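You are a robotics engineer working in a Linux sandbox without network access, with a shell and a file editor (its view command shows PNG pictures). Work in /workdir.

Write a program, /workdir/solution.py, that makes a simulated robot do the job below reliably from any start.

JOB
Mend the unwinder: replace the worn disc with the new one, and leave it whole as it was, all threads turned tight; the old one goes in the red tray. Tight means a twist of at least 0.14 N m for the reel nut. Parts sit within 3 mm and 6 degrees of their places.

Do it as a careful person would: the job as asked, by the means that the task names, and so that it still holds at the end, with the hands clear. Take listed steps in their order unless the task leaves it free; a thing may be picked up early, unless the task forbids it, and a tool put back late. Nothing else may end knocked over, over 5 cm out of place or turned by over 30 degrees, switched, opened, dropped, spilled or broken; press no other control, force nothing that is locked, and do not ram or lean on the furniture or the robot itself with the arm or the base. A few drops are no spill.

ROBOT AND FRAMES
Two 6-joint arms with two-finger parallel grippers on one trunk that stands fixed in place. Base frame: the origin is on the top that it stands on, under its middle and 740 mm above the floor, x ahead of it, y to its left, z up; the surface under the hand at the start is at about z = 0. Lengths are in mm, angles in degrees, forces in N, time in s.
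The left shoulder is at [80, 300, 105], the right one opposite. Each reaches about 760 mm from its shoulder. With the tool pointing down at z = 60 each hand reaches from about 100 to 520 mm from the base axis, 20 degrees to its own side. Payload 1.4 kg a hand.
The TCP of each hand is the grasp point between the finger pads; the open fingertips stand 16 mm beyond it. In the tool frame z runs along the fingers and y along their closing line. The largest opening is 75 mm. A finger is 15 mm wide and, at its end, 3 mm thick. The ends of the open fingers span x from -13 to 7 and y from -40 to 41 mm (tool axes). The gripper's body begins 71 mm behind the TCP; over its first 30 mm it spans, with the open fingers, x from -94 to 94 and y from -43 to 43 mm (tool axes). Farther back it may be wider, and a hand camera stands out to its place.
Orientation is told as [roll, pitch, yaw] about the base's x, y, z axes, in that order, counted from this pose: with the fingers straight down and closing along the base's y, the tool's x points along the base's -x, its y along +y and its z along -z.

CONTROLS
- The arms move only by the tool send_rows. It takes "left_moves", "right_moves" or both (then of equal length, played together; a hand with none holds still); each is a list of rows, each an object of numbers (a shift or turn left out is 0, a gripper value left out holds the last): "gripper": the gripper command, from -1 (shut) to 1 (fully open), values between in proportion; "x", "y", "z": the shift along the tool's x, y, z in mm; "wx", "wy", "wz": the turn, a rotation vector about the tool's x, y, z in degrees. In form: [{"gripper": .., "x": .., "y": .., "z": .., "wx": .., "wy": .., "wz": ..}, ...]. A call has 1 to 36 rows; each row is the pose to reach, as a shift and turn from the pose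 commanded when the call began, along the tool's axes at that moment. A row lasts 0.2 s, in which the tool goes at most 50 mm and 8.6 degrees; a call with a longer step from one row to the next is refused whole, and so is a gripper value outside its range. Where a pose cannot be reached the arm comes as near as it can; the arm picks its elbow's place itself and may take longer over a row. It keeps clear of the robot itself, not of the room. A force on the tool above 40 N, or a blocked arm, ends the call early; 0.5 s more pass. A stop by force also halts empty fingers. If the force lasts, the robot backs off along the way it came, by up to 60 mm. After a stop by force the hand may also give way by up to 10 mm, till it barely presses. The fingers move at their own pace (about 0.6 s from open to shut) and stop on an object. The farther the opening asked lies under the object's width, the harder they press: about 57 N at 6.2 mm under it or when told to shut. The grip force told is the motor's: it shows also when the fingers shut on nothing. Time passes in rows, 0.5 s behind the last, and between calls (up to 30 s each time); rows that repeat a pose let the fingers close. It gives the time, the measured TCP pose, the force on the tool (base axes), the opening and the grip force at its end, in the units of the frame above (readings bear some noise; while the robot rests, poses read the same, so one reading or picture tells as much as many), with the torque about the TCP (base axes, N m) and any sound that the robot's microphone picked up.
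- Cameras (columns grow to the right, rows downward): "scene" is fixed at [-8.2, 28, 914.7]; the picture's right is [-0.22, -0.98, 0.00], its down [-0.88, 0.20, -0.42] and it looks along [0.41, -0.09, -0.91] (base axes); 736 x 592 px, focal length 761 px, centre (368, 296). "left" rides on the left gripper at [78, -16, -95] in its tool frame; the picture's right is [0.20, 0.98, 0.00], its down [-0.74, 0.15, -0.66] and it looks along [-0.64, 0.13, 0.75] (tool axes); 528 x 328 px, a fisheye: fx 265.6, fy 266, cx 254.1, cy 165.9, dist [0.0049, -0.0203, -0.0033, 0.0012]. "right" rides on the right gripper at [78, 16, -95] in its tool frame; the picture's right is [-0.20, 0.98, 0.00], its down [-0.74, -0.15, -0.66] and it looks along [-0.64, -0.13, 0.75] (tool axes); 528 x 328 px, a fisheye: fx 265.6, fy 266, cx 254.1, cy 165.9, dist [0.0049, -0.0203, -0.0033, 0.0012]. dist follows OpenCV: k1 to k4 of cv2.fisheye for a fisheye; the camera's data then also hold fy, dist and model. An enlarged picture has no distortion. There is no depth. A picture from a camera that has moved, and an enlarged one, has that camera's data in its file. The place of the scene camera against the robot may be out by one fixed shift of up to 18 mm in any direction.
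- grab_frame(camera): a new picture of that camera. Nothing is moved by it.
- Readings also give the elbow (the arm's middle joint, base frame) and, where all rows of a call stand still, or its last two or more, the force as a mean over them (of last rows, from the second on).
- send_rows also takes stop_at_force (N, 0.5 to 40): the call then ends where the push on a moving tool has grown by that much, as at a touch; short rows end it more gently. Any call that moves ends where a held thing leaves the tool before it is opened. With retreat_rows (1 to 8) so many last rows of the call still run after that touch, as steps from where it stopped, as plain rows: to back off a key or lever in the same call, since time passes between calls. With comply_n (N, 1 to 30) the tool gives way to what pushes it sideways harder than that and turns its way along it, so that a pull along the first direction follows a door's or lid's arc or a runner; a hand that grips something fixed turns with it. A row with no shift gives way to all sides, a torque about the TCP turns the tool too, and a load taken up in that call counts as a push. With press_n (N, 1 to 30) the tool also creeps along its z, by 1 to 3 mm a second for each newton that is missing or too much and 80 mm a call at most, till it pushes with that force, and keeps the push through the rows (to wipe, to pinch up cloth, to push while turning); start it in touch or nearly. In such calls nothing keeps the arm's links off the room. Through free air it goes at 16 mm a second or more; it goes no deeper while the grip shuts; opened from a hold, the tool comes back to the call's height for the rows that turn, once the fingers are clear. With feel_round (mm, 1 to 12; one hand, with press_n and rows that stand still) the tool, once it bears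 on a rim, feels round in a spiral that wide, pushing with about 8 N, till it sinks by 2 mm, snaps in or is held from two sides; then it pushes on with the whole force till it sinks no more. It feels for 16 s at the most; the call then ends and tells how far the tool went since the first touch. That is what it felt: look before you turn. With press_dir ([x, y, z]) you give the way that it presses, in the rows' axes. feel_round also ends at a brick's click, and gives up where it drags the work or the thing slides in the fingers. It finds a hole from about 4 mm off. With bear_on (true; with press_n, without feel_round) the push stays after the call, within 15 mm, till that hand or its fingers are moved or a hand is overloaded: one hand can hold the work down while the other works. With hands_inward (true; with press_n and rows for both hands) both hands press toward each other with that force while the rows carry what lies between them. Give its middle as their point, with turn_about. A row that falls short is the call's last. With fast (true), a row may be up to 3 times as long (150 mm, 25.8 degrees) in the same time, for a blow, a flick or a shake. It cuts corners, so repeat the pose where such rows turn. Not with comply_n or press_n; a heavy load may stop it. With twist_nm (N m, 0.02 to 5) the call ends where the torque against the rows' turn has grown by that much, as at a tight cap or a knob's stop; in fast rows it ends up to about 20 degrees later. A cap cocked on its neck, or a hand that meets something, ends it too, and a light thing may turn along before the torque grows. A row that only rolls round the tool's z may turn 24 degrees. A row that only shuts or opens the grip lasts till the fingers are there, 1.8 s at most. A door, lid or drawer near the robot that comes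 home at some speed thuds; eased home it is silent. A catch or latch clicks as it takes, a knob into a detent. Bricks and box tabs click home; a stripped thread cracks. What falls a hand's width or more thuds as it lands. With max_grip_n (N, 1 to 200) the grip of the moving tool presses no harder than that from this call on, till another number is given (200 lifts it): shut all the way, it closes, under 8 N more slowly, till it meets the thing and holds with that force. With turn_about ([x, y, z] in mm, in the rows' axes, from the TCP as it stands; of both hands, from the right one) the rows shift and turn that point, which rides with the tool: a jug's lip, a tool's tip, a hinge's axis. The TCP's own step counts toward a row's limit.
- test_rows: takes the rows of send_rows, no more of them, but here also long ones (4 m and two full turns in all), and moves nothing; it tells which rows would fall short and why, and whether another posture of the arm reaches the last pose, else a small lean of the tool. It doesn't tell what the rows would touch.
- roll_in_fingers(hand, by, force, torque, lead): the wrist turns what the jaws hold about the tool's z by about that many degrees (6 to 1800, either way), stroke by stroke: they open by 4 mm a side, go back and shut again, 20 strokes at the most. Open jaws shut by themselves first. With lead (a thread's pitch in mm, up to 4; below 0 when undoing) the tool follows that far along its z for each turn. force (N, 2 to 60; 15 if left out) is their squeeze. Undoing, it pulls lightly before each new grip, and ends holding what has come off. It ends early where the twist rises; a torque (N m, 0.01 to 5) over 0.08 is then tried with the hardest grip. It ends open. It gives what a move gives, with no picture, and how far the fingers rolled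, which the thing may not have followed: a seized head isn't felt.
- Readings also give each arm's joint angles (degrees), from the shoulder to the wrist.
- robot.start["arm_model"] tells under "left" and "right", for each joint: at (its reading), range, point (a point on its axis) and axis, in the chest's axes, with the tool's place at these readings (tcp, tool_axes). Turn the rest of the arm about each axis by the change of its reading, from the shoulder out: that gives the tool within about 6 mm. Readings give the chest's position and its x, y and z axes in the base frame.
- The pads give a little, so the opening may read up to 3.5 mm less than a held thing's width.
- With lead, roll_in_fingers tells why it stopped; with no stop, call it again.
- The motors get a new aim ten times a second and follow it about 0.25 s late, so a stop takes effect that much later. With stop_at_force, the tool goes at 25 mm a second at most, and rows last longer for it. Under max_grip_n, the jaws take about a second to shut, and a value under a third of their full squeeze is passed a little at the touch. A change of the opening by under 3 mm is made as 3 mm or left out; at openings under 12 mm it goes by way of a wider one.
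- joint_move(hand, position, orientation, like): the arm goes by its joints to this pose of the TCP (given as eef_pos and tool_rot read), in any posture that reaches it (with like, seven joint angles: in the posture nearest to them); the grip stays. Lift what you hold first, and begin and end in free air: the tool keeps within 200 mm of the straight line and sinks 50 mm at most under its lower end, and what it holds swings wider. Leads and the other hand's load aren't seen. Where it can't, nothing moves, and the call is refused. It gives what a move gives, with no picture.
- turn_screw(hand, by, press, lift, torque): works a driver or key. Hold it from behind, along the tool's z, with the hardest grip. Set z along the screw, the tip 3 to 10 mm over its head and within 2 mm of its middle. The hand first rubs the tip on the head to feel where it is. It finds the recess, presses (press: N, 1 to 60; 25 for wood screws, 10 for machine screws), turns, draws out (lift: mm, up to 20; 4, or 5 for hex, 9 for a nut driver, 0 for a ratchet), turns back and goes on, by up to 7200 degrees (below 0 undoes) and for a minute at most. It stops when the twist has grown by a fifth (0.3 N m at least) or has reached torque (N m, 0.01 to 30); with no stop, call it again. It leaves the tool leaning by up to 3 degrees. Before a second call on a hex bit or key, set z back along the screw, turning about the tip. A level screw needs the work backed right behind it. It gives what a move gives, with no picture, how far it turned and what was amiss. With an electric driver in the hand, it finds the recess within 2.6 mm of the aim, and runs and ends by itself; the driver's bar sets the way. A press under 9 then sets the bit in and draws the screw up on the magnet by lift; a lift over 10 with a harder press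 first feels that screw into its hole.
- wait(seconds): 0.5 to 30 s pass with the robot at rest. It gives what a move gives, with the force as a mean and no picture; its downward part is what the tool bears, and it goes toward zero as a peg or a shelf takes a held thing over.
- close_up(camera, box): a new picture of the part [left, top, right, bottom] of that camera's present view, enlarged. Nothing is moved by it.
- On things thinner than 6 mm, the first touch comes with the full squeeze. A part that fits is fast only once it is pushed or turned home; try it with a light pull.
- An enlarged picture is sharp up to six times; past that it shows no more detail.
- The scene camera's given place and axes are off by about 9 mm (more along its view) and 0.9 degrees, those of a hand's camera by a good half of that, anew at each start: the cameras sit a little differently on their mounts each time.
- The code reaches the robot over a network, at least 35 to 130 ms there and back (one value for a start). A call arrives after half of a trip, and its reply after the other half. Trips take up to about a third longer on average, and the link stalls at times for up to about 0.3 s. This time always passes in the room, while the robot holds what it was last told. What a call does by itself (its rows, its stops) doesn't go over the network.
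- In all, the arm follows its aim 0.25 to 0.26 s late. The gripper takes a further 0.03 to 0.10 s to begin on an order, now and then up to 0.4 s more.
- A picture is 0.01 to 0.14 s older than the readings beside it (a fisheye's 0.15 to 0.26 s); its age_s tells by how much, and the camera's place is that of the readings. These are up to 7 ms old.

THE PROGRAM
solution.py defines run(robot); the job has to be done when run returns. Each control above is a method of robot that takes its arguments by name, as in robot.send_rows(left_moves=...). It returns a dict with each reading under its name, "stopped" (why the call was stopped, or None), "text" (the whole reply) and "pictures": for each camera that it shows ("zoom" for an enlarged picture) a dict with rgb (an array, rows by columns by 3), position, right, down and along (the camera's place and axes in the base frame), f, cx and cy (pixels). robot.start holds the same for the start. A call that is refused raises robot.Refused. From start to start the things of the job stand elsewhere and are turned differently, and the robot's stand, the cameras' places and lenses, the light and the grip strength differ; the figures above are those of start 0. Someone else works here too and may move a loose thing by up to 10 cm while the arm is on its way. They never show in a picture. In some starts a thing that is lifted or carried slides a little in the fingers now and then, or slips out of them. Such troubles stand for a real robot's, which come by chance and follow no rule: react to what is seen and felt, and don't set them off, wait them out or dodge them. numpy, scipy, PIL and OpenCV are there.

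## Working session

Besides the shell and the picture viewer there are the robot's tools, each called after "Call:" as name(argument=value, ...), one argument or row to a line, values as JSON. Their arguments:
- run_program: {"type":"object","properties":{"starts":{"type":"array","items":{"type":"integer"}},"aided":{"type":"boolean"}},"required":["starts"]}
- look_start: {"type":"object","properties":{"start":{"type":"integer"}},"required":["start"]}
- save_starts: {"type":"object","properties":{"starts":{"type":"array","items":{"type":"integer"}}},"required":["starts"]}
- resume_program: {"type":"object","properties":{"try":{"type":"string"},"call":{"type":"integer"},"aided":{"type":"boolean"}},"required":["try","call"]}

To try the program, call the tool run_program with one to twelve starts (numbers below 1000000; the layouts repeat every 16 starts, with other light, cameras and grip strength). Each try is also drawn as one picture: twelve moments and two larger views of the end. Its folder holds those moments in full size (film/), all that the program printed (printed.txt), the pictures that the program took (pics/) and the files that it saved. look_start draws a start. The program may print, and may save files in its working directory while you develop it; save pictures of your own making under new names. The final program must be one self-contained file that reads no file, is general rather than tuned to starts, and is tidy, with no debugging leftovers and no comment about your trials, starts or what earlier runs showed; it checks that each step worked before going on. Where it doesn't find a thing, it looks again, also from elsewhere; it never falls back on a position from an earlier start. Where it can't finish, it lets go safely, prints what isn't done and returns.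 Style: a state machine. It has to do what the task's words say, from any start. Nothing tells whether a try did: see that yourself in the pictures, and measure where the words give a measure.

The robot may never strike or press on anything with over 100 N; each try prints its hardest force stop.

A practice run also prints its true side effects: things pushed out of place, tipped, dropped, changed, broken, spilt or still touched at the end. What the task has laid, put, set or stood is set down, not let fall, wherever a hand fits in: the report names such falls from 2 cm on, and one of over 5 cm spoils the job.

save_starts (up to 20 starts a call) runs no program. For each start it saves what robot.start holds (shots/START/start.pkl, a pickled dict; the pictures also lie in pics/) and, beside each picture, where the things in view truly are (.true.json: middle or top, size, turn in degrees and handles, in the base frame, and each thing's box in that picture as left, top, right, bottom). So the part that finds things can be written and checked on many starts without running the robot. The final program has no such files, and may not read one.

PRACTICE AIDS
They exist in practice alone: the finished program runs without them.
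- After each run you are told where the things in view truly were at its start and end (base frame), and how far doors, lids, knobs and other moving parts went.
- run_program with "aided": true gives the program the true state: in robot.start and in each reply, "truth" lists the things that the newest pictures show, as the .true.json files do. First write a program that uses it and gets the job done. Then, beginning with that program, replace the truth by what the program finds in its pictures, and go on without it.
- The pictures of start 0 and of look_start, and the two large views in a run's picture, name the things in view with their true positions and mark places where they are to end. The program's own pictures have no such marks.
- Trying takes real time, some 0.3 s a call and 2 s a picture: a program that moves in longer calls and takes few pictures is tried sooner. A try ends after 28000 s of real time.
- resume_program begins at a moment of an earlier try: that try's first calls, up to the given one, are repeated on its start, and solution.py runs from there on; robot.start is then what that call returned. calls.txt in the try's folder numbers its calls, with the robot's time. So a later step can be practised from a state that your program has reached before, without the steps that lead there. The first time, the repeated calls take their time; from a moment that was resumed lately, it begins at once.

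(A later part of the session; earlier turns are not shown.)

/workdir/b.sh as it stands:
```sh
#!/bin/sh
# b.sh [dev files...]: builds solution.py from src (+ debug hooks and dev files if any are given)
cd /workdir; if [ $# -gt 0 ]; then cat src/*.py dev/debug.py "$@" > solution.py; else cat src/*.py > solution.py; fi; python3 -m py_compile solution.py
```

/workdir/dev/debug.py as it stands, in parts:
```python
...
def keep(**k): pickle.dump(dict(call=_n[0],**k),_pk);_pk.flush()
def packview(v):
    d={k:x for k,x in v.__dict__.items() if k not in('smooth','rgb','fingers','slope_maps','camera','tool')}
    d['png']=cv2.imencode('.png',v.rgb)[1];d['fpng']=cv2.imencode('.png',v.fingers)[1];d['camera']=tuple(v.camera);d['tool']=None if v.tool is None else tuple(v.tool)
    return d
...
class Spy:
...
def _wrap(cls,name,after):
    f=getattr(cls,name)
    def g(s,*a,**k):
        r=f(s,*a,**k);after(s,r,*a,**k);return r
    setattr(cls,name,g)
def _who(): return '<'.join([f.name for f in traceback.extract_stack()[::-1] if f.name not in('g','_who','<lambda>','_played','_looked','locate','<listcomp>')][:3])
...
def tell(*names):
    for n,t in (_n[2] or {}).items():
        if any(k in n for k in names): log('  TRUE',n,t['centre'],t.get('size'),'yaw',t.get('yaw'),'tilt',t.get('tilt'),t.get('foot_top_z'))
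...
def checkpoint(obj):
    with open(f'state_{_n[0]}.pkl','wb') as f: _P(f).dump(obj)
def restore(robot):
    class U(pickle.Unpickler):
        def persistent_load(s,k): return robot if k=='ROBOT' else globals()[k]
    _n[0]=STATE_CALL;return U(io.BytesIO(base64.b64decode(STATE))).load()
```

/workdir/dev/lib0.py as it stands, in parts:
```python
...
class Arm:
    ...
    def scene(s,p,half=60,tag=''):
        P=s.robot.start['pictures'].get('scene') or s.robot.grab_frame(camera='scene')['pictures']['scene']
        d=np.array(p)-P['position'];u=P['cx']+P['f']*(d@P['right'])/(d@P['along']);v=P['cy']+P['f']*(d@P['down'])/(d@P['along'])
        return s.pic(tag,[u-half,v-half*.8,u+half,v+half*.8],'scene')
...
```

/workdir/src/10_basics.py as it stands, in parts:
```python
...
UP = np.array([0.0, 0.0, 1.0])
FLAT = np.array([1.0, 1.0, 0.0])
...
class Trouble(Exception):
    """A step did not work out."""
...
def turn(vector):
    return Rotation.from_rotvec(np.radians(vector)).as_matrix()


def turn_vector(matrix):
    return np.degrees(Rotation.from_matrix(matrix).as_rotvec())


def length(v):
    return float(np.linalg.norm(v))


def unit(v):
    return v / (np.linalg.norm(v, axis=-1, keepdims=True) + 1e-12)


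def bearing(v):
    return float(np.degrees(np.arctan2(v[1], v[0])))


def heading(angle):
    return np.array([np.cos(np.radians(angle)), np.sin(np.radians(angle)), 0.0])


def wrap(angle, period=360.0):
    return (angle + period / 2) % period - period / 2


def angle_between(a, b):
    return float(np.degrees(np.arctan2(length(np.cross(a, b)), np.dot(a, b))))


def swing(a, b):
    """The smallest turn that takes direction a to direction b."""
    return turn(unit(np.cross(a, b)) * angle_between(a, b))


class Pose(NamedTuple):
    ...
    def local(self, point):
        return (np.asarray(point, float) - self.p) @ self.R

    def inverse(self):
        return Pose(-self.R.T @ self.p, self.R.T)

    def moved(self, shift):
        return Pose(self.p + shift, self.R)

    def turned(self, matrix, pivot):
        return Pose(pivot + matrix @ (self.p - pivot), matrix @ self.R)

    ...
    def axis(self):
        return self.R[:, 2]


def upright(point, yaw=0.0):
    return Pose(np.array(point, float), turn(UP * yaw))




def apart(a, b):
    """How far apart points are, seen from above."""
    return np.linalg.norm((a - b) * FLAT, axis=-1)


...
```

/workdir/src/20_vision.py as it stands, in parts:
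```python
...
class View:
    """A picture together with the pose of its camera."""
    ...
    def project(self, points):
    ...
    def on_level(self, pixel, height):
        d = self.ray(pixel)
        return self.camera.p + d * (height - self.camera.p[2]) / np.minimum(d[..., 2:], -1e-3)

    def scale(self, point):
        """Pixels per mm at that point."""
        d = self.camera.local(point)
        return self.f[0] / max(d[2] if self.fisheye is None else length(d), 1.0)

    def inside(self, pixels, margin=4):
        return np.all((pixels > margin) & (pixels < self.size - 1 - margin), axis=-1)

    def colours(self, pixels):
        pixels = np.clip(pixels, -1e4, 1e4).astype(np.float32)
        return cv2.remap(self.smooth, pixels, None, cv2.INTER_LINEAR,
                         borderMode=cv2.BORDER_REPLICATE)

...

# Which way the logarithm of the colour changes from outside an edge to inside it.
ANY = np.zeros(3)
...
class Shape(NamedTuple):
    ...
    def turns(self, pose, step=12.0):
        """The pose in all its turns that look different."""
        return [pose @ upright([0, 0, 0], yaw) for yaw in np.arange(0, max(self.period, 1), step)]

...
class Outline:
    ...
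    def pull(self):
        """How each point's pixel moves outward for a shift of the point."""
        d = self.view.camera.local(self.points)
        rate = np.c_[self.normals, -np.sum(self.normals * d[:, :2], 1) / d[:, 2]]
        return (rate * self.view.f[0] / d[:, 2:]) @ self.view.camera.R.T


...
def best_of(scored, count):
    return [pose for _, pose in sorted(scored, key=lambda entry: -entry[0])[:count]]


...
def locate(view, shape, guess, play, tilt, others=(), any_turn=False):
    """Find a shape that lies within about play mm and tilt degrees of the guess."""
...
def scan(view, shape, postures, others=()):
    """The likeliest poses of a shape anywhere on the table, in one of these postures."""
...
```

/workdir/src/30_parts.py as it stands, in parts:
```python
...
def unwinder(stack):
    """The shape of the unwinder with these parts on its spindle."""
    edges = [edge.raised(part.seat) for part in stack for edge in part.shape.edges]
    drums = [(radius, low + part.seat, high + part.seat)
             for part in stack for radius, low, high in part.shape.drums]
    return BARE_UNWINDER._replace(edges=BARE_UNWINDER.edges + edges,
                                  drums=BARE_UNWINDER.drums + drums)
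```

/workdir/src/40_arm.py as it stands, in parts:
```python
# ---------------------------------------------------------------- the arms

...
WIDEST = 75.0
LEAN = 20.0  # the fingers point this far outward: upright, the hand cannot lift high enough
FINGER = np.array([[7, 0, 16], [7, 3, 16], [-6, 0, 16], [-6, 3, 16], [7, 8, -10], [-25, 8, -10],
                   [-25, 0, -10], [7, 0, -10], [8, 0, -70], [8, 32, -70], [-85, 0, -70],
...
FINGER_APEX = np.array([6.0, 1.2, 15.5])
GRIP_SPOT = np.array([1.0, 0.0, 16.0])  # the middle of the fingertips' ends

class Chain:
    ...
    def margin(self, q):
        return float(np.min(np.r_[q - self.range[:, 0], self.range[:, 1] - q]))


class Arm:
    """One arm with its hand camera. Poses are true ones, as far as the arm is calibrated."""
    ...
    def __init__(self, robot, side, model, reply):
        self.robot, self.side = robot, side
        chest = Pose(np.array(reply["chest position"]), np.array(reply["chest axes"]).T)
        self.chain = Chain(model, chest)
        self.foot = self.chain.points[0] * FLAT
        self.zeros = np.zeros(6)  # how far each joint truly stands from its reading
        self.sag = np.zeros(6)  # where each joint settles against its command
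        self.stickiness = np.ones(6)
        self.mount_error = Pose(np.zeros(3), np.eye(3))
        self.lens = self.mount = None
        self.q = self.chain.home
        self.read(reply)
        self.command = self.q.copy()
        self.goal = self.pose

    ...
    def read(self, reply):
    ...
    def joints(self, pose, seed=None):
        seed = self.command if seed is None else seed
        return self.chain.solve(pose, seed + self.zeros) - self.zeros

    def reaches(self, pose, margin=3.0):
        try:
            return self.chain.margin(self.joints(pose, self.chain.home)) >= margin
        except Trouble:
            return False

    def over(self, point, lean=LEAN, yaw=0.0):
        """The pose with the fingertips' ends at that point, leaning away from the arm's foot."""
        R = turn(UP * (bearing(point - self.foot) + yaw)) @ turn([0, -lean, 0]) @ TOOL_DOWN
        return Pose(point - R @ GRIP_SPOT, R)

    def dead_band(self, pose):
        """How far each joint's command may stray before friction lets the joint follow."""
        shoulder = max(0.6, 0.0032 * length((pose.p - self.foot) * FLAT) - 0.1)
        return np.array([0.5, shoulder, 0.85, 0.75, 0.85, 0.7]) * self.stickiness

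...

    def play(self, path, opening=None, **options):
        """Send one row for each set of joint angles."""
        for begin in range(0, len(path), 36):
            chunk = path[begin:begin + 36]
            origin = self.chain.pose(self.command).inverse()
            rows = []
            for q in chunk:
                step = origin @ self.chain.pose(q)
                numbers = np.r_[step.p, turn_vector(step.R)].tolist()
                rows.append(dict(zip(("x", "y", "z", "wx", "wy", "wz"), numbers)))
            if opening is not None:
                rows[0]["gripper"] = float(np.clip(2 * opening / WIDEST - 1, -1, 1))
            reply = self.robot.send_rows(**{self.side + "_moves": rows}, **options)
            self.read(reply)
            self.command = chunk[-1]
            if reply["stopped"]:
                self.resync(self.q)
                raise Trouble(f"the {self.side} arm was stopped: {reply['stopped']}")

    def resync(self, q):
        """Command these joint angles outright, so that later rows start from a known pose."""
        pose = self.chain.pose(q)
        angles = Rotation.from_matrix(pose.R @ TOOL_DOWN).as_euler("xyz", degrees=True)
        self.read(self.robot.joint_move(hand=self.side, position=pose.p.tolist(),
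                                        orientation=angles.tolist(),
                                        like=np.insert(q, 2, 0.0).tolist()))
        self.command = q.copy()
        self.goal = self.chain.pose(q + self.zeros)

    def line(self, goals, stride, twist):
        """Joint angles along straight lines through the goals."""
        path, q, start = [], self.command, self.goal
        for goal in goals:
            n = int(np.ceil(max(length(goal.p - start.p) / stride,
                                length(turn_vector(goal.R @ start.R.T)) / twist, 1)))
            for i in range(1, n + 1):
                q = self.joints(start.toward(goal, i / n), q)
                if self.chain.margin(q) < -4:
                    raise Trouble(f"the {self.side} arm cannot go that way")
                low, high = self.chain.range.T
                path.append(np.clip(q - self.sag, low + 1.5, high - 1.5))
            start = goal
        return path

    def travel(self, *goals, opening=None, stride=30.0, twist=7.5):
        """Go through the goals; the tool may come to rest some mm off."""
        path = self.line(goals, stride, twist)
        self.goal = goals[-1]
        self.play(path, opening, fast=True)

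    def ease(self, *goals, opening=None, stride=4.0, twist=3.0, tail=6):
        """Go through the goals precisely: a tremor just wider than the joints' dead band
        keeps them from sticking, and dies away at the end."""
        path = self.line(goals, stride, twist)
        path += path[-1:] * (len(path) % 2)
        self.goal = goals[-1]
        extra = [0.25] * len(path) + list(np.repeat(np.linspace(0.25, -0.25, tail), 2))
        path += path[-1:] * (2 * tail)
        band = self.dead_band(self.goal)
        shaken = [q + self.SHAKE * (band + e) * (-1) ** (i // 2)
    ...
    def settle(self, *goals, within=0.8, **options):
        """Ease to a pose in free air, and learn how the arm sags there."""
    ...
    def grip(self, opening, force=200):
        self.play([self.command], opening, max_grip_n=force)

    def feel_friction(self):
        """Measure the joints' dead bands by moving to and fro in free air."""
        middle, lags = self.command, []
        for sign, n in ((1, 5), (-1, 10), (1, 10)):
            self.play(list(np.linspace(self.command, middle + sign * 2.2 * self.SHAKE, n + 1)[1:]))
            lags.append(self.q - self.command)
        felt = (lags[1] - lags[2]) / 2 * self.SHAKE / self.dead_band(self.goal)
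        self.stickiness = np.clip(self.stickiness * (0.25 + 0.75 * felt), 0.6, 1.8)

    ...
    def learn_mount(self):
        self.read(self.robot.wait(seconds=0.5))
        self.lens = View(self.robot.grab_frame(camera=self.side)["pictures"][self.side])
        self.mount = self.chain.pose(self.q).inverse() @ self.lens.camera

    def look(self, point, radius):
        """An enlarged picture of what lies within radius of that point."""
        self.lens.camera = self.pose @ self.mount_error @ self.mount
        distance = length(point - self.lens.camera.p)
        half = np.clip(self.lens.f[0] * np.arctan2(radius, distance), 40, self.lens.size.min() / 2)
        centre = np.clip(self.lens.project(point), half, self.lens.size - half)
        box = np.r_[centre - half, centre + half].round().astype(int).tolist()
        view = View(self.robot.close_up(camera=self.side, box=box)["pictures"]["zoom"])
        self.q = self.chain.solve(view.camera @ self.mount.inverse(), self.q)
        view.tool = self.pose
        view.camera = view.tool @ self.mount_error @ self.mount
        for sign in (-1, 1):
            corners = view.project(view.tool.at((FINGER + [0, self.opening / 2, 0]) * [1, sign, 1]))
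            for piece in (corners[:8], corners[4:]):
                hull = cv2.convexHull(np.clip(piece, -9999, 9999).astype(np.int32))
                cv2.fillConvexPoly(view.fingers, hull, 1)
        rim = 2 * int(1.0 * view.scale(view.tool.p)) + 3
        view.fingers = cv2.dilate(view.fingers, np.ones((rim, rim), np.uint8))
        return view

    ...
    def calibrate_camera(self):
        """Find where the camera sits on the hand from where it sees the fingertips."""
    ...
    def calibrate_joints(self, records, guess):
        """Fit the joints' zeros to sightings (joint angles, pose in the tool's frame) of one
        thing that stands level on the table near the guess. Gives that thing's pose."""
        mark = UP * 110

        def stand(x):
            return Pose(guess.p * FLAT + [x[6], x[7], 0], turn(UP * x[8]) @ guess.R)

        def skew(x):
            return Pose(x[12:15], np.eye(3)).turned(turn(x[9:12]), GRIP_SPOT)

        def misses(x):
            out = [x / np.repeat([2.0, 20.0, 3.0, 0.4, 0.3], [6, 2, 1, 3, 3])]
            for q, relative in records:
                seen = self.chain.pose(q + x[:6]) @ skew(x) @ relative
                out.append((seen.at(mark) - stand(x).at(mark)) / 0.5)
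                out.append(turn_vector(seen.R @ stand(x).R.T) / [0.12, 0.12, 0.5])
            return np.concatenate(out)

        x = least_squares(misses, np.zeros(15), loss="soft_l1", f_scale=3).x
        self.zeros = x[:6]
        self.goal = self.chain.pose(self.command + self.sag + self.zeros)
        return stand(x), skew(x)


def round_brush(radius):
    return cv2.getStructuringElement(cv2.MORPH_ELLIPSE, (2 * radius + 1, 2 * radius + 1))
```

```bash
cd /workdir && python3 - <<'E'
s=open('src/40_arm.py').read()
s=s.replace("# ---------------------------------------------------------------- the arms","\n\n# ---------------------------------------------------------------- the robot").lstrip('\n');s='\n\n'+s
s=s.replace("LEAN = 20.0  # the fingers point this far outward: upright, the hand cannot lift high enough\n","HIGH = 142.0  # what is carried this high passes over the unwinder\n")
s=s.replace("GRIP_SPOT = np.array([1.0, 0.0, 16.0])  # the middle of the fingertips' ends","GRIP_SPOT = np.array([3.0, 0.0, 16.0])  # between the fingertips' ends\nTIPS = Pose(GRIP_SPOT, np.eye(3))")
s=s.replace('''        self.lens = self.mount = None
''','''        self.lens = self.mount = None
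        self.station = None  # where this arm has found the unwinder
        self.held = self.in_hand = None  # the part in its fingers, and its pose in the tool
''')
s=s.replace('''    def over(self, point, lean=LEAN, yaw=0.0):''','''    def over(self, point, lean, yaw=0.0):''')
s=s.replace('''    def dead_band(self, pose):''','''    def aloft(self, point, lean=20.0):
        """A pose at carrying height over that point, leaning more if it has to."""
        point = point * FLAT + UP * (HIGH + (self.held.hold if self.held else 0))
        for more in np.arange(0, 41, 5):
            if self.reaches(self.over(point, lean + more)):
                return self.over(point, lean + more)
        raise Trouble(f"the {self.side} arm does not reach that far")

    def lookout(self, inward):
        """A pose near the arm's foot from which its camera overlooks the table."""
        return self.aloft(self.foot + 210 * heading(-inward * np.sign(self.foot[1])), 0.0)

    def presenting(self, place, yaw):
        """The pose that brings the held part to that place."""
        R = self.over(place.p, self.held.lean, yaw).R
        R = swing(R @ self.in_hand.axis, place.axis) @ R
        return Pose(place.p - R @ self.in_hand.p, R)

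    def dead_band(self, pose):''')
a=s.index('    def play(');b=s.index('    def resync(')
s=s[:a]+'''    def rows(self, path):
        origin = self.chain.pose(self.command).inverse()
        steps = [origin @ self.chain.pose(q) for q in path]
        return [dict(zip(("x", "y", "z", "wx", "wy", "wz"),
                         np.r_[step.p, turn_vector(step.R)].tolist())) for step in steps]

    def play(self, path, opening=None, **options):
        """Send one row for each set of joint angles."""
        for begin in range(0, len(path), 36):
            chunk = path[begin:begin + 36]
            rows = self.rows(chunk)
            if opening is not None:
                rows[0]["gripper"] = float(np.clip(2 * opening / WIDEST - 1, -1, 1))
            reply = self.robot.send_rows(**{self.side + "_moves": rows}, **options)
            self.read(reply)
            self.command = chunk[-1]
            if reply["stopped"]:
                self.resync(self.q)
                raise Trouble(f"the {self.side} arm was stopped: {reply['stopped']}")

'''+s[b:]
a=s.index('    def line(');b=s.index('    def travel(')
s=s[:a]+'''    def line(self, goals, stride, twist):
        """Joint angles that take the fingertips through the goals, in arcs round the foot."""
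        path, q, start = [], self.command, self.goal @ TIPS
        low, high = self.chain.range.T
        for end in (goal @ TIPS for goal in goals):
            sweep = wrap(bearing(end.p - self.foot) - bearing(start.p - self.foot))
            unswept = end.turned(turn(-UP * sweep), self.foot)
            n = int(np.ceil(max(length(end.p - start.p) / stride,
                                length(turn_vector(end.R @ start.R.T)) / twist, 1)))
            for share in np.arange(1, n + 1) / n:
                tips = start.toward(unswept, share).turned(turn(UP * sweep * share), self.foot)
                q = self.joints(tips @ TIPS.inverse(), q)
                if self.chain.margin(q) < -4:
                    raise Trouble(f"the {self.side} arm cannot go that way")
                path.append(np.clip(q - self.sag, low + 1.5, high - 1.5))
            start = end
        return path

    def can_go(self, *goals):
        """Whether the way through the goals is in reach and clear of the robot itself."""
        if not all(self.reaches(goal) for goal in goals):
            return False
        try:
            path = self.line(goals, 50, 20)[-36:]
        except Trouble:
            return False
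        reply = self.robot.test_rows(**{self.side + "_moves": self.rows(path)})
        return "fall short" not in reply["text"]

'''+s[b:]
s=s.replace('''    def feel_friction(self):''','''    def let_go(self, opening):
        """Stop pushing, then open the fingers."""
        self.goal = self.pose
        self.travel(self.goal)
        self.grip(opening)
        self.held = None

    def feel_friction(self):''')
s=s.replace('''        self.lens = View(self.robot.grab_frame(camera=self.side)["pictures"][self.side])
        self.mount = self.chain.pose(self.q).inverse() @ self.lens.camera
''','''        self.lens = View(self.robot.grab_frame(camera=self.side)["pictures"][self.side])
        self.mount = self.chain.pose(self.q).inverse() @ self.lens.camera

    def frame(self):
        return self.develop(self.robot.grab_frame(camera=self.side)["pictures"][self.side])
''')
s=s.replace('''        view = View(self.robot.close_up(camera=self.side, box=box)["pictures"]["zoom"])
''','''        return self.develop(self.robot.close_up(camera=self.side, box=box)["pictures"]["zoom"])

    def develop(self, picture):
        """A view with the camera's true pose and with the fingers masked."""
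        view = View(picture)
''')
s=s.replace('''        self.goal = self.chain.pose(self.command + self.sag + self.zeros)
        return stand(x), skew(x)
''','''        self.goal = self.chain.pose(self.command + self.sag + self.zeros)
        self.station = stand(x)
        return skew(x)


class SceneCamera:
    def __init__(self, robot):
        self.robot = robot
        self.lens = None
        self.shift = np.zeros(3)  # from where it sees things to where the arms find them

    def frame(self):
        self.lens = self.develop(self.robot.grab_frame(camera="scene")["pictures"]["scene"])
        return self.lens

    def look(self, point, radius):
        half = max(self.lens.scale(point) * radius, 45)
        centre = np.clip(self.lens.project(point), half, self.lens.size - half)
        box = np.r_[centre - half, centre + half].round().astype(int).tolist()
        return self.develop(self.robot.close_up(camera="scene", box=box)["pictures"]["zoom"])

    def develop(self, picture):
        view = View(picture)
        view.camera = view.camera.moved(self.shift)
        return view
''').replace('''of one
        thing that stands level on the table near the guess. Gives that thing's pose."""''','''of the
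        unwinder, which stands level near the guess. Gives what is left of the camera's error."""''')
s=s[:s.index('\n\ndef round_brush')]
open('src/40_arm.py','w').write(s)
s=open('src/20_vision.py').read()
s=s.replace("# Which way the logarithm",'''def round_brush(radius):
    return cv2.getStructuringElement(cv2.MORPH_ELLIPSE, (2 * radius + 1, 2 * radius + 1))


# Which way the logarithm''')
open('src/20_vision.py','w').write(s)
E
cat > src/50_bench.py <<'E'


# ---------------------------------------------------------------- what is where

SURE = 0.55  # the quality from which a sight is believed
REST = -30.0  # an idle arm waits turned outward
# Balls (tool frame, radius) that stand for the fingers, their carriages and the camera.
HAND = np.array([[0, -38, 10, 8], [0, 38, 10, 8], [-8, -46, -22, 18], [-8, 46, -22, 18],
                 [0, -58, -65, 15], [0, 58, -65, 15], [-85, -58, -65, 15], [-85, 58, -65, 15],
                 [78, -16, -95, 26], [78, 16, -95, 26]], float)


def is_cork(view, pose):
    spots = pose.at([16 * heading(a) + 9 * UP for a in range(0, 360, 20)])
    red, green, blue = np.median(view.colours(view.project(spots)[None])[0], axis=0) + 5
    return 1.1 < red / green < 2.3 and red / blue > 1.75 and green / blue > 1.25


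def chroma(colours):
    log = np.log(colours + 12)
    return log[..., [0, 2]] - log[..., [1]]


class Bench:
    """The robot's cameras and arms, and what they have found out about the table."""

    def __init__(self, robot):
        self.scene = SceneCamera(robot)
        self.arms = [Arm(robot, side, robot.start["arm_model"][side], robot.start)
                     for side in ("left", "right")]
        self.active = None  # the arm that is out over the table
        self.stack = list(WORN_STACK)  # the parts on the spindle, from below
        self.loose = {}  # where the other parts lie
        self.tray = None

    def use(self, arm):
        """Send the other arm out of the way."""
        if self.active not in (None, arm):
            self.active.travel(self.active.lookout(REST))
        self.active = arm
        return arm

    def nearest_arm(self, point):
        return min(self.arms, key=lambda arm: abs(apart(point, arm.foot) - 295))

    # -- seeing

    def sight(self, arm, shape, guess, play, tilt, others=(), any_turn=False):
        """Where the hand camera finds a shape near the guess, or None."""
        view = arm.look(guess.at(UP * shape.middle), shape.extent + play)
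        if arm.held and shape is not arm.held.shape:
            others = [*others, (arm.held.shape, view.tool @ arm.in_hand)]
        sight = locate(view, shape, guess, play, tilt, others, any_turn)
        return sight.pose if sight.quality >= SURE else None

    def viewpoints(self, arms):
        yield self.scene
        for arm in arms:
            for inward in (55, 20, -15):
                self.use(arm).travel(arm.lookout(inward))
                yield arm

    def search(self, name, shape, heights, arms, genuine=lambda view, pose: True):
        """Look for a shape all over the table, from one place after the other."""
        postures = [pose for z in heights for pose in shape.turns(upright(UP * z))]
        for eye in self.viewpoints(arms):
            for guess in scan(eye.frame(), shape, postures):
                view = eye.look(guess.at(UP * shape.middle), shape.extent + 15)
                sight = locate(view, shape, guess, 10, 2)
                if sight.quality >= SURE and genuine(view, sight.pose):
                    place = view.on_level(view.project(sight.pose.p), guess.p[2])
                    return upright(place, bearing(sight.pose.R[:, 0]))
        raise Trouble(f"the {name} is not to be seen")

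    def find_unwinder(self, arms):
        return self.search("unwinder", unwinder(self.stack), [0], arms)

    def find_tray(self, arms):
        self.tray = self.search("red tray", TRAY, [0], arms)

    def find_part(self, part, arms):
        def genuine(view, pose):
            taken = any(apart(pose.p, place.p) < 20
                        for other, place in self.loose.items() if other is not part)
            return not taken and (part.shape is not DISC
                                  or is_cork(view, pose) == (part is NEW_DISC))

        self.loose[part] = self.search(part.name, part.shape, [0, BOARD_TOP], arms, genuine)

    def visit_unwinder(self, arm):
        """Bring the hand over the unwinder and see where exactly it stands."""
        shape = unwinder(self.stack)
        for _ in range(3):
            before = arm.station
            self.use(arm).travel(arm.aloft(before.p, 15))
            pose = (self.sight(arm, shape, before, 8, 1)
                    or self.sight(arm, shape, before, 35, 1, any_turn=True))
            arm.station = pose or self.find_unwinder([arm])
            if pose and apart(pose.p, before.p) < 8:
                return
        raise Trouble("the unwinder is not where it was seen")

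    def sight_unwinder(self, arm):
        pose = self.sight(arm, unwinder(self.stack), arm.station, 5, 0.6)
        if pose is None:
            raise Trouble("the unwinder is not where it was seen")
        arm.station = pose

    def sight_on_spindle(self, arm, part, height):
        below = unwinder([other for other in self.stack if other is not part])
        guess = arm.station @ upright(UP * height)
        pose = self.sight(arm, part.shape, guess, 8, 2, [(below, arm.station)])
        if pose is None or apart(pose.p, guess.p) > 4:
            raise Trouble(f"the {part.name} is not to be seen on the spindle")
        return pose

    def check_hold(self, arm):
        """Make sure that the part is still in the fingers, and see how it sits there."""
        part, guess = arm.held, arm.pose @ arm.in_hand
        if abs(arm.opening - part.width) > 5:
            raise Trouble(f"the {part.name} is not in the fingers")
        pose = self.sight(arm, part.shape, guess, 6, 8)
        if pose is None:
            raise Trouble(f"the {part.name} is not to be seen in the fingers")
        arm.in_hand = arm.pose.inverse() @ pose

    # -- room

    def obstacles(self, arm, but=None):
        """What stands on the table, as (middle, radius, height)."""
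        things = [(arm.station.p, 99, 18), (arm.station.p, 90, 66), (arm.station.p, 52, 122),
                  (self.tray.p, 88, 30)]
        for part, place in self.loose.items():
            on_board = part is NEW_DISC and place.p[2] > BOARD_TOP / 2
            things.append((place.p, 78 if on_board else part.radius, place.p[2] + part.height))
        return [thing for thing in things if but is None or apart(thing[0], but) > 25]

    @staticmethod
    def hand_room(pose, obstacles):
        balls = pose.at(HAND[:, :3])
        gaps = [np.hypot(np.maximum(apart(balls, middle) - radius, 0),
                         np.maximum(balls[:, 2] - height, 0)) - HAND[:, 3]
                for middle, radius, height in obstacles]
        return float(np.min(gaps, initial=100))

    def free_yaw(self, arm, point, part):
        """How to turn the hand so that it can hold the part at that point and above it."""
        low, high = point + UP * part.hold, point * FLAT + UP * (HIGH + part.hold)
        obstacles = self.obstacles(arm, but=point)
        for yaw in sorted((0, 20, -20, 40, -40, 55, -55, 70, -70), key=lambda yaw: -min(
                self.hand_room(arm.over(low, part.lean, yaw), obstacles), 8)):
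            nearer = unit((arm.foot - point) * FLAT) * 8
            if arm.can_go(arm.aloft(point), arm.over(high, part.lean, yaw),
                          arm.over(low + nearer, part.lean, yaw)):
                return yaw
        raise Trouble(f"the {arm.side} hand cannot hold the {part.name} there")

    def bare_table(self, arm):
        """Points of the table, each with the distance to what is not seen to be bare."""
        step = 5
        points = np.dstack([*np.meshgrid(np.arange(0, 600, step), np.arange(-600, 600, step))])
        points = points @ np.eye(3)[:2]
        bare = np.zeros(points.shape[:2], bool)
        for inward in (-10, 25, 60):
            self.use(arm).travel(arm.lookout(inward))
            view = arm.frame()
            pixels = view.project(points)
            seen = view.inside(pixels) & (view.camera.local(points)[..., 2] > 0)
            tint = chroma(view.colours(pixels))
            usual = np.median(tint[seen & (apart(points, arm.foot) < 330)], axis=0)
            bare |= seen & (np.linalg.norm((tint - usual) * [2, 1], axis=2) < 0.15)
        bare = cv2.medianBlur(bare.astype(np.uint8), 3)
        return points, step * cv2.distanceTransform(bare, cv2.DIST_L2, 5)

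    def parking_spots(self, arm, parts):
        """A free spot of the table for each of these parts."""
        points, room = (a[::3, ::3] for a in self.bare_table(arm))
        reach = apart(points, arm.foot)
        handy = (reach > 232) & (reach < 450) & (apart(points, 0 * UP) > 145)
        obstacles, spots = self.obstacles(arm), {}
        for part in sorted(parts, key=lambda part: -part.radius):
            scored = []
            for point, bare in zip(points[handy], room[handy]):
                gap = min(apart(point, middle) - radius for middle, radius, _ in obstacles)
                gap = min(min(gap, bare + 10) - max(part.radius, 42), self.hand_room(
                    arm.over(point + UP * part.hold, part.lean), obstacles))
                if gap > 0:
                    detour = apart(point, arm.station.p) + abs(apart(point, arm.foot) - 310)
                    scored.append((min(gap, 30) - 0.04 * detour, point))
            for point in best_of(scored, 12):
                if arm.can_go(arm.aloft(point), arm.over(point + UP * part.hold, part.lean)):
                    spots[part] = point
                    obstacles.append((point, part.radius, part.height))
                    break
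            else:
                raise Trouble(f"there is no free spot for the {part.name}")
        return spots

    # -- calibration

    def calibrate(self, arm, guess):
        """Learn the arm's true joint angles by looking at the unwinder from several sides."""
        shape, records = unwinder(self.stack), []
        toward = -np.sign(arm.foot[1]) * bearing(guess.p - arm.foot)
        self.use(arm).travel(arm.lookout(toward).moved(UP * 15))
        arm.station = guess
        for stance in (None, (160, 20, 0), (138, 15, 35), (138, 20, -35), (135, 36, 0)):
            if stance:
                arm.ease(self.facing(arm, *stance), stride=15, twist=7, tail=3)
            play, tilt = {0: (55, 5), 1: (20, 2)}.get(len(records), (8, 2))
            pose = self.sight(arm, shape, arm.station, play, tilt, any_turn=not records)
            if pose:
                records.append((arm.q, arm.pose.inverse() @ pose))
                skew = arm.calibrate_joints(records, upright(guess.p, bearing(pose.R[:, 0])))
                if len(records) == 2:
                    arm.feel_friction()
            elif stance and not records:
                break
        if len(records) < 4:
            arm.station = None
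            raise Trouble(f"the {arm.side} hand's camera does not find the unwinder")
        arm.mount_error = skew @ arm.mount_error

    @staticmethod
    def facing(arm, height, lean, yaw):
        """A pose over the unwinder, drawn back as far as the arm's reach demands."""
        pose = arm.over(arm.station.p + UP * height, lean, yaw)
        for back in np.arange(0, 260, 15):
            drawn = pose.moved(unit(arm.foot - arm.station.p) * back)
            if arm.reaches(drawn, 5):
                return drawn
        raise Trouble(f"the {arm.side} arm does not reach the unwinder")
E
cat > src/60_hands.py <<'E'


# ---------------------------------------------------------------- handling the parts

def grasp(bench, arm, part, place, yaw):
    arm.settle(arm.over(place.at(UP * part.hold), part.lean, yaw), within=1.3, stride=6, tail=5)
    in_hand = arm.pose.inverse() @ place
    arm.grip(0)
    if abs(arm.opening - part.width) > 5:
        raise Trouble(f"the fingers missed the {part.name}")
    arm.held, arm.in_hand = part, Pose(in_hand.p * [1, 0, 1], in_hand.R)
    bench.check_hold(arm)


def take_off(bench, arm, part, height):
    """Draw the topmost part off the spindle."""
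    bench.visit_unwinder(arm)
    point = arm.station.at(UP * height)
    yaw = bench.free_yaw(arm, point, part)
    arm.travel(arm.over(arm.station.at(UP * HIGH), part.lean, yaw), opening=WIDEST)
    arm.ease(arm.over(point + UP * (part.hold + 22), part.lean, yaw), stride=12, tail=3)
    grasp(bench, arm, part, bench.sight_on_spindle(arm, part, height), yaw)
    bench.stack.remove(part)
    arm.ease(arm.presenting(arm.station @ upright(UP * (SPINDLE_TIP + 15)), yaw), stride=5, tail=1)


def pick_up(bench, arm, part):
    """Take a part from where it lies; if it has been moved, look for it."""
    for _ in range(4):
        if part not in bench.loose:
            bench.find_part(part, [arm])
        guess = bench.loose[part]
        yaw = bench.free_yaw(bench.use(arm), guess.p, part)
        hover = arm.over(guess.p + UP * (part.hold + 48), part.lean, yaw)
        arm.travel(arm.aloft(guess.p), hover.moved(UP * 20), opening=WIDEST)
        arm.ease(hover, stride=10, tail=3)
        place = bench.sight(arm, part.shape, guess, 20, 2)
        if place and apart(place.p, guess.p) < 10:
            arm.ease(arm.over(place.at(UP * (part.height + 10)), part.lean, yaw), stride=8, tail=3)
            place = bench.sight(arm, part.shape, place, 4, 1)
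            if place:
                grasp(bench, arm, part, place, yaw)
                del bench.loose[part]
                arm.ease(arm.goal.moved(UP * 16), tail=0)
                rise(arm)
                return
        rise(arm)
        del bench.loose[part]
        if place:
            bench.loose[part] = place
    raise Trouble(f"the {part.name} is not where it was seen")


def rise(arm):
    """Go straight up to carrying height."""
    tips = arm.goal.at(GRIP_SPOT)
    top = arm.aloft(tips)
    lift = max(top.at(GRIP_SPOT)[2] - tips[2], 0)
    while lift > 0 and not arm.reaches(arm.goal.moved(UP * lift), 0):
        lift -= 10
    arm.travel(arm.goal.moved(UP * max(lift, 0)), top, stride=20)


def set_down(bench, arm, point):
    """Lower the held part until it rests on that point, let go and look at it."""
    part = arm.held
    yaw = bench.free_yaw(arm, point, part)
    arm.travel(arm.aloft(point))
    arm.travel(arm.presenting(upright(point + UP * 45), yaw), stride=20)
    bench.check_hold(arm)
    arm.ease(arm.presenting(upright(point + UP * 12), yaw), stride=6, tail=2)
    arm.ease(arm.presenting(upright(point), yaw), stride=2, tail=3)
    for _ in range(5):
        before = arm.pose.p[2]
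        arm.ease(arm.goal.moved(-UP * 4), stride=2, tail=2)
        if before - arm.pose.p[2] < 1.5:
            break
    else:
        raise Trouble(f"the {part.name} finds nothing to rest on")
    bench.loose[part] = arm.pose @ arm.in_hand
    arm.let_go(part.width + 16)
    arm.ease(arm.goal.moved(UP * 35), stride=6, tail=1)
    bench.loose[part] = bench.sight(arm, part.shape, bench.loose[part], 8, 3) or bench.loose[part]
    rise(arm)


def put_on(bench, arm, rest):
    """Thread the held part onto the spindle and lower it until it rests at that height."""
    part = arm.held

    def at(height):
        return arm.presenting(arm.station @ upright(UP * height), yaw)

    def reached():
        return arm.station.local(arm.pose.at(arm.in_hand.p))[2]

    bench.visit_unwinder(arm)
    yaw = bench.free_yaw(arm, arm.station.at(UP * rest), part)
    bench.check_hold(arm)
    arm.travel(at(HIGH))
    arm.settle(at(SPINDLE_TIP + 15), within=2.5, tail=4)
    bench.check_hold(arm)
    bench.sight_unwinder(arm)
    arm.settle(at(SPINDLE_TIP + 3.5), within=0.7)
    for height in [*np.arange(SPINDLE_TIP - 11, rest, -16), rest - 5]:
        arm.ease(at(height), stride=2 if height > 100 else 3, tail=2)
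        for width in (1.5, 3.0, 5.0, None):
            if reached() < max(height + 6, rest + 3):
                break
            if width is None:
                raise Trouble(f"the {part.name} does not go down the spindle")
            feel_round(arm, at(max(height, reached() - 7)), width)
            arm.ease(at(height), tail=2)
    arm.let_go(min(part.width + 20, WIDEST))
    bench.stack.append(part)
    arm.ease(arm.goal.moved(UP * 24), stride=6, tail=1)
    seen = arm.station.inverse() @ bench.sight_on_spindle(arm, part, rest)
    rise(arm)
    if abs(seen.p[2] - rest) > 3 or angle_between(seen.axis, UP) > 6:
        raise Trouble(f"the {part.name} does not sit in its place")


def feel_round(arm, pose, width):
    """Rub the held part round in a growing spiral, so that its hole finds the spindle."""
    shares = np.linspace(0.3, 1, 30)
    arm.ease(*[pose.moved(width * share * heading(1050 * share)) for share in shares], tail=0)


# ---------------------------------------------------------------- the nut

class NutTurner:
    """Turns the nut stroke by stroke, and sees how high it stands on the spindle."""

    def __init__(self, bench, arm, height):
        self.bench, self.arm, self.height = bench, arm, height
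        bench.visit_unwinder(arm)
        self.lean, self.sweep = self.widest_stroke()
        arm.ease(self.pose(0, 18), opening=WIDEST, stride=8, tail=3)
        bench.sight_unwinder(arm)
        self.measure()

    def pose(self, yaw, above=0.0):
        point = self.arm.station.at(UP * (self.height + NUT.hold + above))
        return self.arm.over(point, self.lean, yaw)

    def widest_stroke(self):
        top = self.arm.station.at(UP * (SPINDLE_TIP + NUT.hold))
        for sweep in (100, 85, 70, 55, 40):
            for lean in (10, 15, 20, 28):
                if self.arm.can_go(*[self.arm.over(top, lean, sweep * k) for k in (0, 1, 0, -1)]):
                    return lean, sweep
        raise Trouble("the hand has no room to turn the nut")

    def measure(self):
        pose = self.bench.sight_on_spindle(self.arm, NUT, self.height)
        self.height = self.arm.station.local(pose.p)[2]

    def take_hold(self, yaw):
        self.arm.travel(self.pose(0, 2), self.pose(yaw, 2), opening=NUT.width + 26, twist=20)
        self.arm.settle(self.pose(yaw), within=2.5, tail=3)
        self.arm.grip(0)
        if abs(self.arm.opening - NUT.width) > 3.5:
            raise Trouble("the fingers missed the nut")

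    def stroke(self, way):
        """One whole stroke: way is 1 to undo the nut and -1 to do it up."""
        self.take_hold(-way * self.sweep)
        lead = way * PITCH * self.sweep / 180
        push = 0 if way > 0 else -3
        self.arm.travel(self.pose(0, push + lead / 2), self.pose(way * self.sweep, push + lead),
                        twist=11)
        self.height += lead

    def is_free(self):
        """Try the gripped nut with a light pull."""
        goal = self.arm.goal
        self.arm.ease(goal.moved(UP * 5), tail=2)
        pulled = self.arm.pose.p[2]
        self.arm.ease(goal.moved(-UP * 2), tail=2)
        return pulled - self.arm.pose.p[2] > 2.5

    def release(self):
        self.arm.let_go(NUT.width + 26)
E
cat > src/70_job.py <<'E'


# ---------------------------------------------------------------- the job

class Job:
    """The state machine. A state is a step with the part that it deals with; each step
    goes by what the bench knows, so it can be entered again after a trouble."""

    TRIES = 4

    def __init__(self, robot):
        self.robot = robot
        self.bench = Bench(robot)
        self.main = None  # the arm that takes the unwinder apart and puts it together
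        self.spots = {}
        self.nut_height = NUT.seat
        self.states = [(self.wake, None), (self.calibrate, None), (self.survey, None),
                       (self.unscrew, NUT)]
        self.states += [(self.park, part) for part in (NUT, BUSH, REEL, CARRIER)]
        self.states += [(self.discard, WORN_DISC)]
        self.states += [(self.fit, part) for part in MENDED_STACK]
        self.states += [(self.tighten, NUT)]

    def run(self):
        failures = 0
        while self.states and failures < self.TRIES:
            step, part = self.states[0]
            try:
                if failures:
                    self.recover()
                step(part)
                self.states.pop(0)
                failures = 0
            except (Trouble, self.robot.Refused) as trouble:
                print(f"Trouble: {trouble}")
                failures += 1

    def recover(self):
        raise SystemExit

    def wake(self, _):
        for arm in self.bench.arms:
            arm.learn_mount()
            arm.resync(arm.q)
            rise(arm)
            for inward in (REST, 10, 50):
                arm.travel(arm.lookout(inward).moved(UP * 15))
                if arm.calibrate_camera():
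                    break
            else:
                raise Trouble(f"the {arm.side} hand's camera does not see the fingertips")
            arm.travel(arm.lookout(REST).moved(UP * 15))

    def calibrate(self, _):
        bench = self.bench
        guess = bench.find_unwinder(bench.arms)
        self.main = bench.nearest_arm(guess.p)
        for arm in sorted(bench.arms, key=lambda arm: arm is self.main):
            if arm.station is None:
                bench.calibrate(arm, guess)
        bench.use(None)
        shape, station = unwinder(bench.stack), self.main.station
        view = bench.scene.look(station.at(UP * shape.middle), shape.extent + 50)
        sight = locate(view, shape, station, 50, 1)
        if sight.quality >= SURE:
            bench.scene.shift += (station.p - view.on_level(view.project(sight.pose.p), 0)) * FLAT

    def survey(self, _):
        bench = self.bench
        bench.find_tray(bench.arms[::-1])
        bench.find_part(NEW_DISC, bench.arms)
        self.spots = bench.parking_spots(self.main, WORN_STACK[1:])

    def unscrew(self, _):
        turner = NutTurner(self.bench, self.main, self.nut_height)
        while turner.height < SPINDLE_TIP:
            turner.stroke(1)
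            self.nut_height = turner.height
            free = turner.height > NUT.seat + 5.5 and turner.is_free()
            turner.release()
            if free:
                self.main.travel(turner.pose(0, 2), turner.pose(0, 18), twist=20)
                turner.measure()
                self.nut_height = turner.height
                return
        raise Trouble("the nut does not come off")

    def park(self, part):
        arm = self.main
        if part in self.bench.stack:
            take_off(self.bench, arm, part, self.nut_height if part is NUT else part.seat)
        if arm.held:
            set_down(self.bench, arm, self.spots[part])

    def discard(self, part):
        bench = self.bench
        arm = bench.nearest_arm(bench.tray.p)
        if part in bench.stack:
            take_off(bench, arm, part, part.seat)
        elif not arm.held:
            pick_up(bench, arm, part)
        for _ in range(3):
            reach = np.clip(apart(bench.tray.p, arm.foot) - 60, 190, 400)
            arm.travel(arm.aloft(arm.foot + reach * unit((bench.tray.p - arm.foot) * FLAT), 0))
            tray = bench.sight(arm, TRAY, bench.tray, 35, 1.5)
            if tray:
                bench.tray = tray
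                set_down(bench, arm, tray.p * FLAT + UP * TRAY_FLOOR)
                return
            bench.find_tray([arm])
        raise Trouble("the red tray is not where it was seen")

    def fit(self, part):
        bench = self.bench
        arm = self.main
        if part is NEW_DISC:
            arm = min(bench.arms, key=lambda arm: apart(arm.foot, bench.loose[part].p))
        pick_up(bench, arm, part)
        put_on(bench, arm, self.nut_height if part is NUT else part.seat)

    def tighten(self, _):
        turner = NutTurner(self.bench, self.main, self.nut_height)
        for _ in range(20):
            if turner.height < NUT.seat + 1.5:
                break
            turner.stroke(-1)
            turner.release()
            self.main.travel(turner.pose(0, 2), twist=20)
            self.bench.sight_unwinder(self.main)
            turner.measure()
            self.nut_height = turner.height


def run(robot):
    Job(robot).run()
E
cat > dev/main.py <<'E'
def print(*a): log('PRINT',*a);builtins.print(*a)
def _framed(s,v,*a,**k): keep(kind='view',side=getattr(s,'side','scene'),tag=_who(),view=packview(v),truth=_n[2])
_wrap(Arm,'frame',_framed);_wrap(SceneCamera,'frame',_framed);_wrap(SceneCamera,'look',_framed)
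_wrap(Arm,'calibrate_joints',lambda s,r,*a:log('  cal',s.zeros,s.station.p,r.p,turn_vector(r.R)))
_wrap(Arm,'calibrate_camera',lambda s,r:log('  cam',r,s.mount_error.p))
_wrap(Arm,'feel_friction',lambda s,r:log('  stick',s.stickiness*10))
_wrap(Bench,'search',lambda s,r,n,*a:(log('FOUND',n,r.p,round(bearing(r.R[:,0]))),tell(n+' base' if n=='unwinder' else n)))
_wrap(Bench,'free_yaw',lambda s,r,*a:log('  yaw',r))
_wrap(Bench,'parking_spots',lambda s,r,*a:log('SPOTS',{k.name:v[:2] for k,v in r.items()}))
_wrap(Bench,'bare_table',lambda s,r,*a:cv2.imwrite('bare.png',np.clip(r[1]*2+60*(r[1]>0),0,255).astype(np.uint8).T[::-1,::-1]))
_wrap(Bench,'check_hold',lambda s,r,A:log('  HOLD',A.held.name,A.in_hand.local(GRIP_SPOT),'lean',round(np.degrees(np.arctan2(-A.in_hand.axis[0],-A.in_hand.axis[2])),1),'roll',round(57.3*A.in_hand.axis[1],1),'tool',A.in_hand.at(UP*A.held.hold)-GRIP_SPOT))
_wrap(NutTurner,'measure',lambda s,r:(log('NUT',round(s.height,2),s.lean,s.sweep),tell('nut')))
_wrap(NutTurner,'is_free',lambda s,r:log('FREE',r,round(s.height,2)))
import functools
def _state(name):
    f=getattr(Job,name)
    @functools.wraps(f)
    def g(s,*a):
        checkpoint(s);log('STATE',name,getattr(a[0],'name','') if a else '',f'real {time.time()-_t0:.0f}')
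        try: return f(s,*a)
        except Exception: log(traceback.format_exc(limit=-3));raise
    setattr(Job,name,g)
_t0=time.time()
for _k in 'wake calibrate survey unscrew park discard fit tighten inspect recover'.split():
    if hasattr(Job,_k): _state(_k)
def run(robot):
    robot=Spy(robot);job=restore(robot) if 'STATE' in globals() else Job(robot)
    if 'STOP_AFTER' in globals(): job.states=job.states[:STOP_AFTER]
    try: job.run()
    except SystemExit: pass
    checkpoint(job);log('END',f'real {time.time()-_t0:.0f}')
E
echo "STOP_AFTER=3" > dev/stop.py; ./b.sh dev/stop.py dev/main.py
```

```text
(no output)
```

Call:
run_program(
  starts=[5,8,14],
  aided=true,
)

```text
start 5: the program ran to its end; ended at 109 s after 83 calls; force stops 0; side effects: none; picture: runs/013_start5/film.png
truly, at the start (base frame, mm): unwinder base middle [351.0, -148.0, 59.0], turned -73.0 degrees; new disc middle [358.0, 78.0, 21.0], turned 101.0 degrees; string reel middle [351.0, -148.0, 70.0], turned -73.0 degrees; centring bush middle [351.0, -148.0, 93.0], turned -73.0 degrees; reel nut middle [351.0, -148.0, 112.0], turned -73.0 degrees; red tray top [311.0, -410.0, 4.0], turned 70.0 degrees; towel middle [305.0, 379.0, 22.0], its own corners [[214.0, 362.0, 4.0], [268.0, 428.0, 4.0], [254.0, 463.0, 13.0], [434.0, 288.0, 10.0]], 25% lying open; unwinder leaflet middle [557.0, -260.0, 133.0], turned -87.0 degrees; red tray middle [311.0, -410.0, 15.0], turned -110.0 degrees; spares board middle [358.0, 78.0, 8.0], turned -79.0 degrees
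truly, at the end (base frame, mm): unwinder base middle [351.0, -148.0, 59.0], turned -73.0 degrees; new disc middle [358.0, 78.0, 21.0], turned 101.0 degrees; string reel middle [351.0, -148.0, 70.0], turned -73.0 degrees; centring bush middle [351.0, -148.0, 93.0], turned -73.0 degrees; reel nut middle [351.0, -148.0, 112.0], turned -73.0 degrees; red tray top [311.0, -410.0, 4.0], turned 70.0 degrees; towel middle [305.0, 379.0, 22.0], its own corners [[214.0, 362.0, 4.0], [268.0, 428.0, 4.0], [254.0, 463.0, 13.0], [434.0, 288.0, 10.0]], 25% lying open; spares board middle [358.0, 78.0, 8.0], turned -79.0 degrees; red tray middle [311.0, -410.0, 15.0], turned -110.0 degrees; unwinder leaflet middle [557.0, -260.0, 133.0], turned -87.0 degrees

start 8: the program ran to its end; ended at 117 s after 91 calls; force stops 0; side effects: none; picture: runs/013_start8/film.png
truly, at the start (base frame, mm): unwinder base middle [224.0, -139.0, 59.0], turned -163.0 degrees; new disc middle [317.0, 64.0, 21.0], turned 83.0 degrees; string reel middle [224.0, -139.0, 70.0], turned -163.0 degrees; centring bush middle [224.0, -139.0, 93.0], turned -163.0 degrees; reel nut middle [224.0, -139.0, 112.0], turned -163.0 degrees; red tray top [360.0, -469.0, 4.0], turned 115.0 degrees; towel middle [355.0, 379.0, 22.0], its own corners [[264.0, 362.0, 4.0], [318.0, 428.0, 4.0], [304.0, 463.0, 13.0], [484.0, 288.0, 10.0]], 25% lying open; red tray middle [360.0, -469.0, 15.0], turned -65.0 degrees; unwinder leaflet middle [621.0, -156.0, 133.0], turned -89.0 degrees; spares board middle [317.0, 64.0, 8.0], turned -97.0 degrees
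truly, at the end (base frame, mm): unwinder base middle [224.0, -139.0, 59.0], turned -163.0 degrees; new disc middle [317.0, 64.0, 21.0], turned 83.0 degrees; string reel middle [224.0, -139.0, 70.0], turned -163.0 degrees; centring bush middle [224.0, -139.0, 93.0], turned -163.0 degrees; reel nut middle [224.0, -139.0, 112.0], turned -163.0 degrees; towel middle [355.0, 379.0, 22.0], its own corners [[264.0, 362.0, 4.0], [318.0, 428.0, 4.0], [304.0, 463.0, 13.0], [484.0, 288.0, 10.0]], 25% lying open; spares board middle [317.0, 64.0, 8.0], turned -97.0 degrees; red tray middle [360.0, -469.0, 15.0], turned -65.0 degrees

start 14: the program ran to its end; ended at 112 s after 96 calls; force stops 0; side effects: none; picture: runs/013_start14/film.png
truly, at the start (base frame, mm): unwinder base middle [165.0, 2.0, 59.0], turned -77.0 degrees; new disc middle [355.0, 251.0, 21.0], turned 95.0 degrees; string reel middle [165.0, 2.0, 70.0], turned -77.0 degrees; centring bush middle [165.0, 2.0, 93.0], turned -77.0 degrees; reel nut middle [165.0, 2.0, 112.0], turned -77.0 degrees; red tray top [283.0, -253.0, 4.0], turned 102.0 degrees; spares board middle [355.0, 251.0, 8.0], turned -85.0 degrees; red tray middle [283.0, -253.0, 15.0], turned -78.0 degrees; unwinder leaflet middle [514.0, -55.0, 133.0], turned -90.0 degrees; towel middle [305.0, 529.0, 22.0], its own corners [[214.0, 512.0, 4.0], [268.0, 578.0, 4.0], [254.0, 613.0, 13.0], [434.0, 438.0, 10.0]], 25% lying open; red t-shirt middle [317.0, -594.0, 32.0], its own corners (two of the hem, then the upper outer ends) [[396.0, -590.0, 1.0], [324.0, -598.0, 1.0], [268.0, -496.0, 1.0], [372.0, -671.0, 1.0]], the middle of its top edge [233.0, -572.0, 5.0], 21% lying open
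truly, at the end (base frame, mm): unwinder base middle [165.0, 2.0, 59.0], turned -77.0 degrees; new disc middle [355.0, 251.0, 21.0], turned 95.0 degrees; string reel middle [165.0, 2.0, 70.0], turned -77.0 degrees; centring bush middle [165.0, 2.0, 93.0], turned -77.0 degrees; reel nut middle [165.0, 2.0, 112.0], turned -77.0 degrees; red tray top [283.0, -253.0, 4.0], turned 102.0 degrees; red tray middle [283.0, -253.0, 15.0], turned -78.0 degrees; red t-shirt middle [317.0, -594.0, 32.0], its own corners (two of the hem, then the upper outer ends) [[396.0, -590.0, 1.0], [324.0, -598.0, 1.0], [268.0, -496.0, 1.0], [372.0, -671.0, 1.0]], the middle of its top edge [233.0, -572.0, 5.0], 21% lying open; spares board middle [355.0, 251.0, 8.0], turned -85.0 degrees; unwinder leaflet middle [514.0, -55.0, 133.0], turned -90.0 degrees
```

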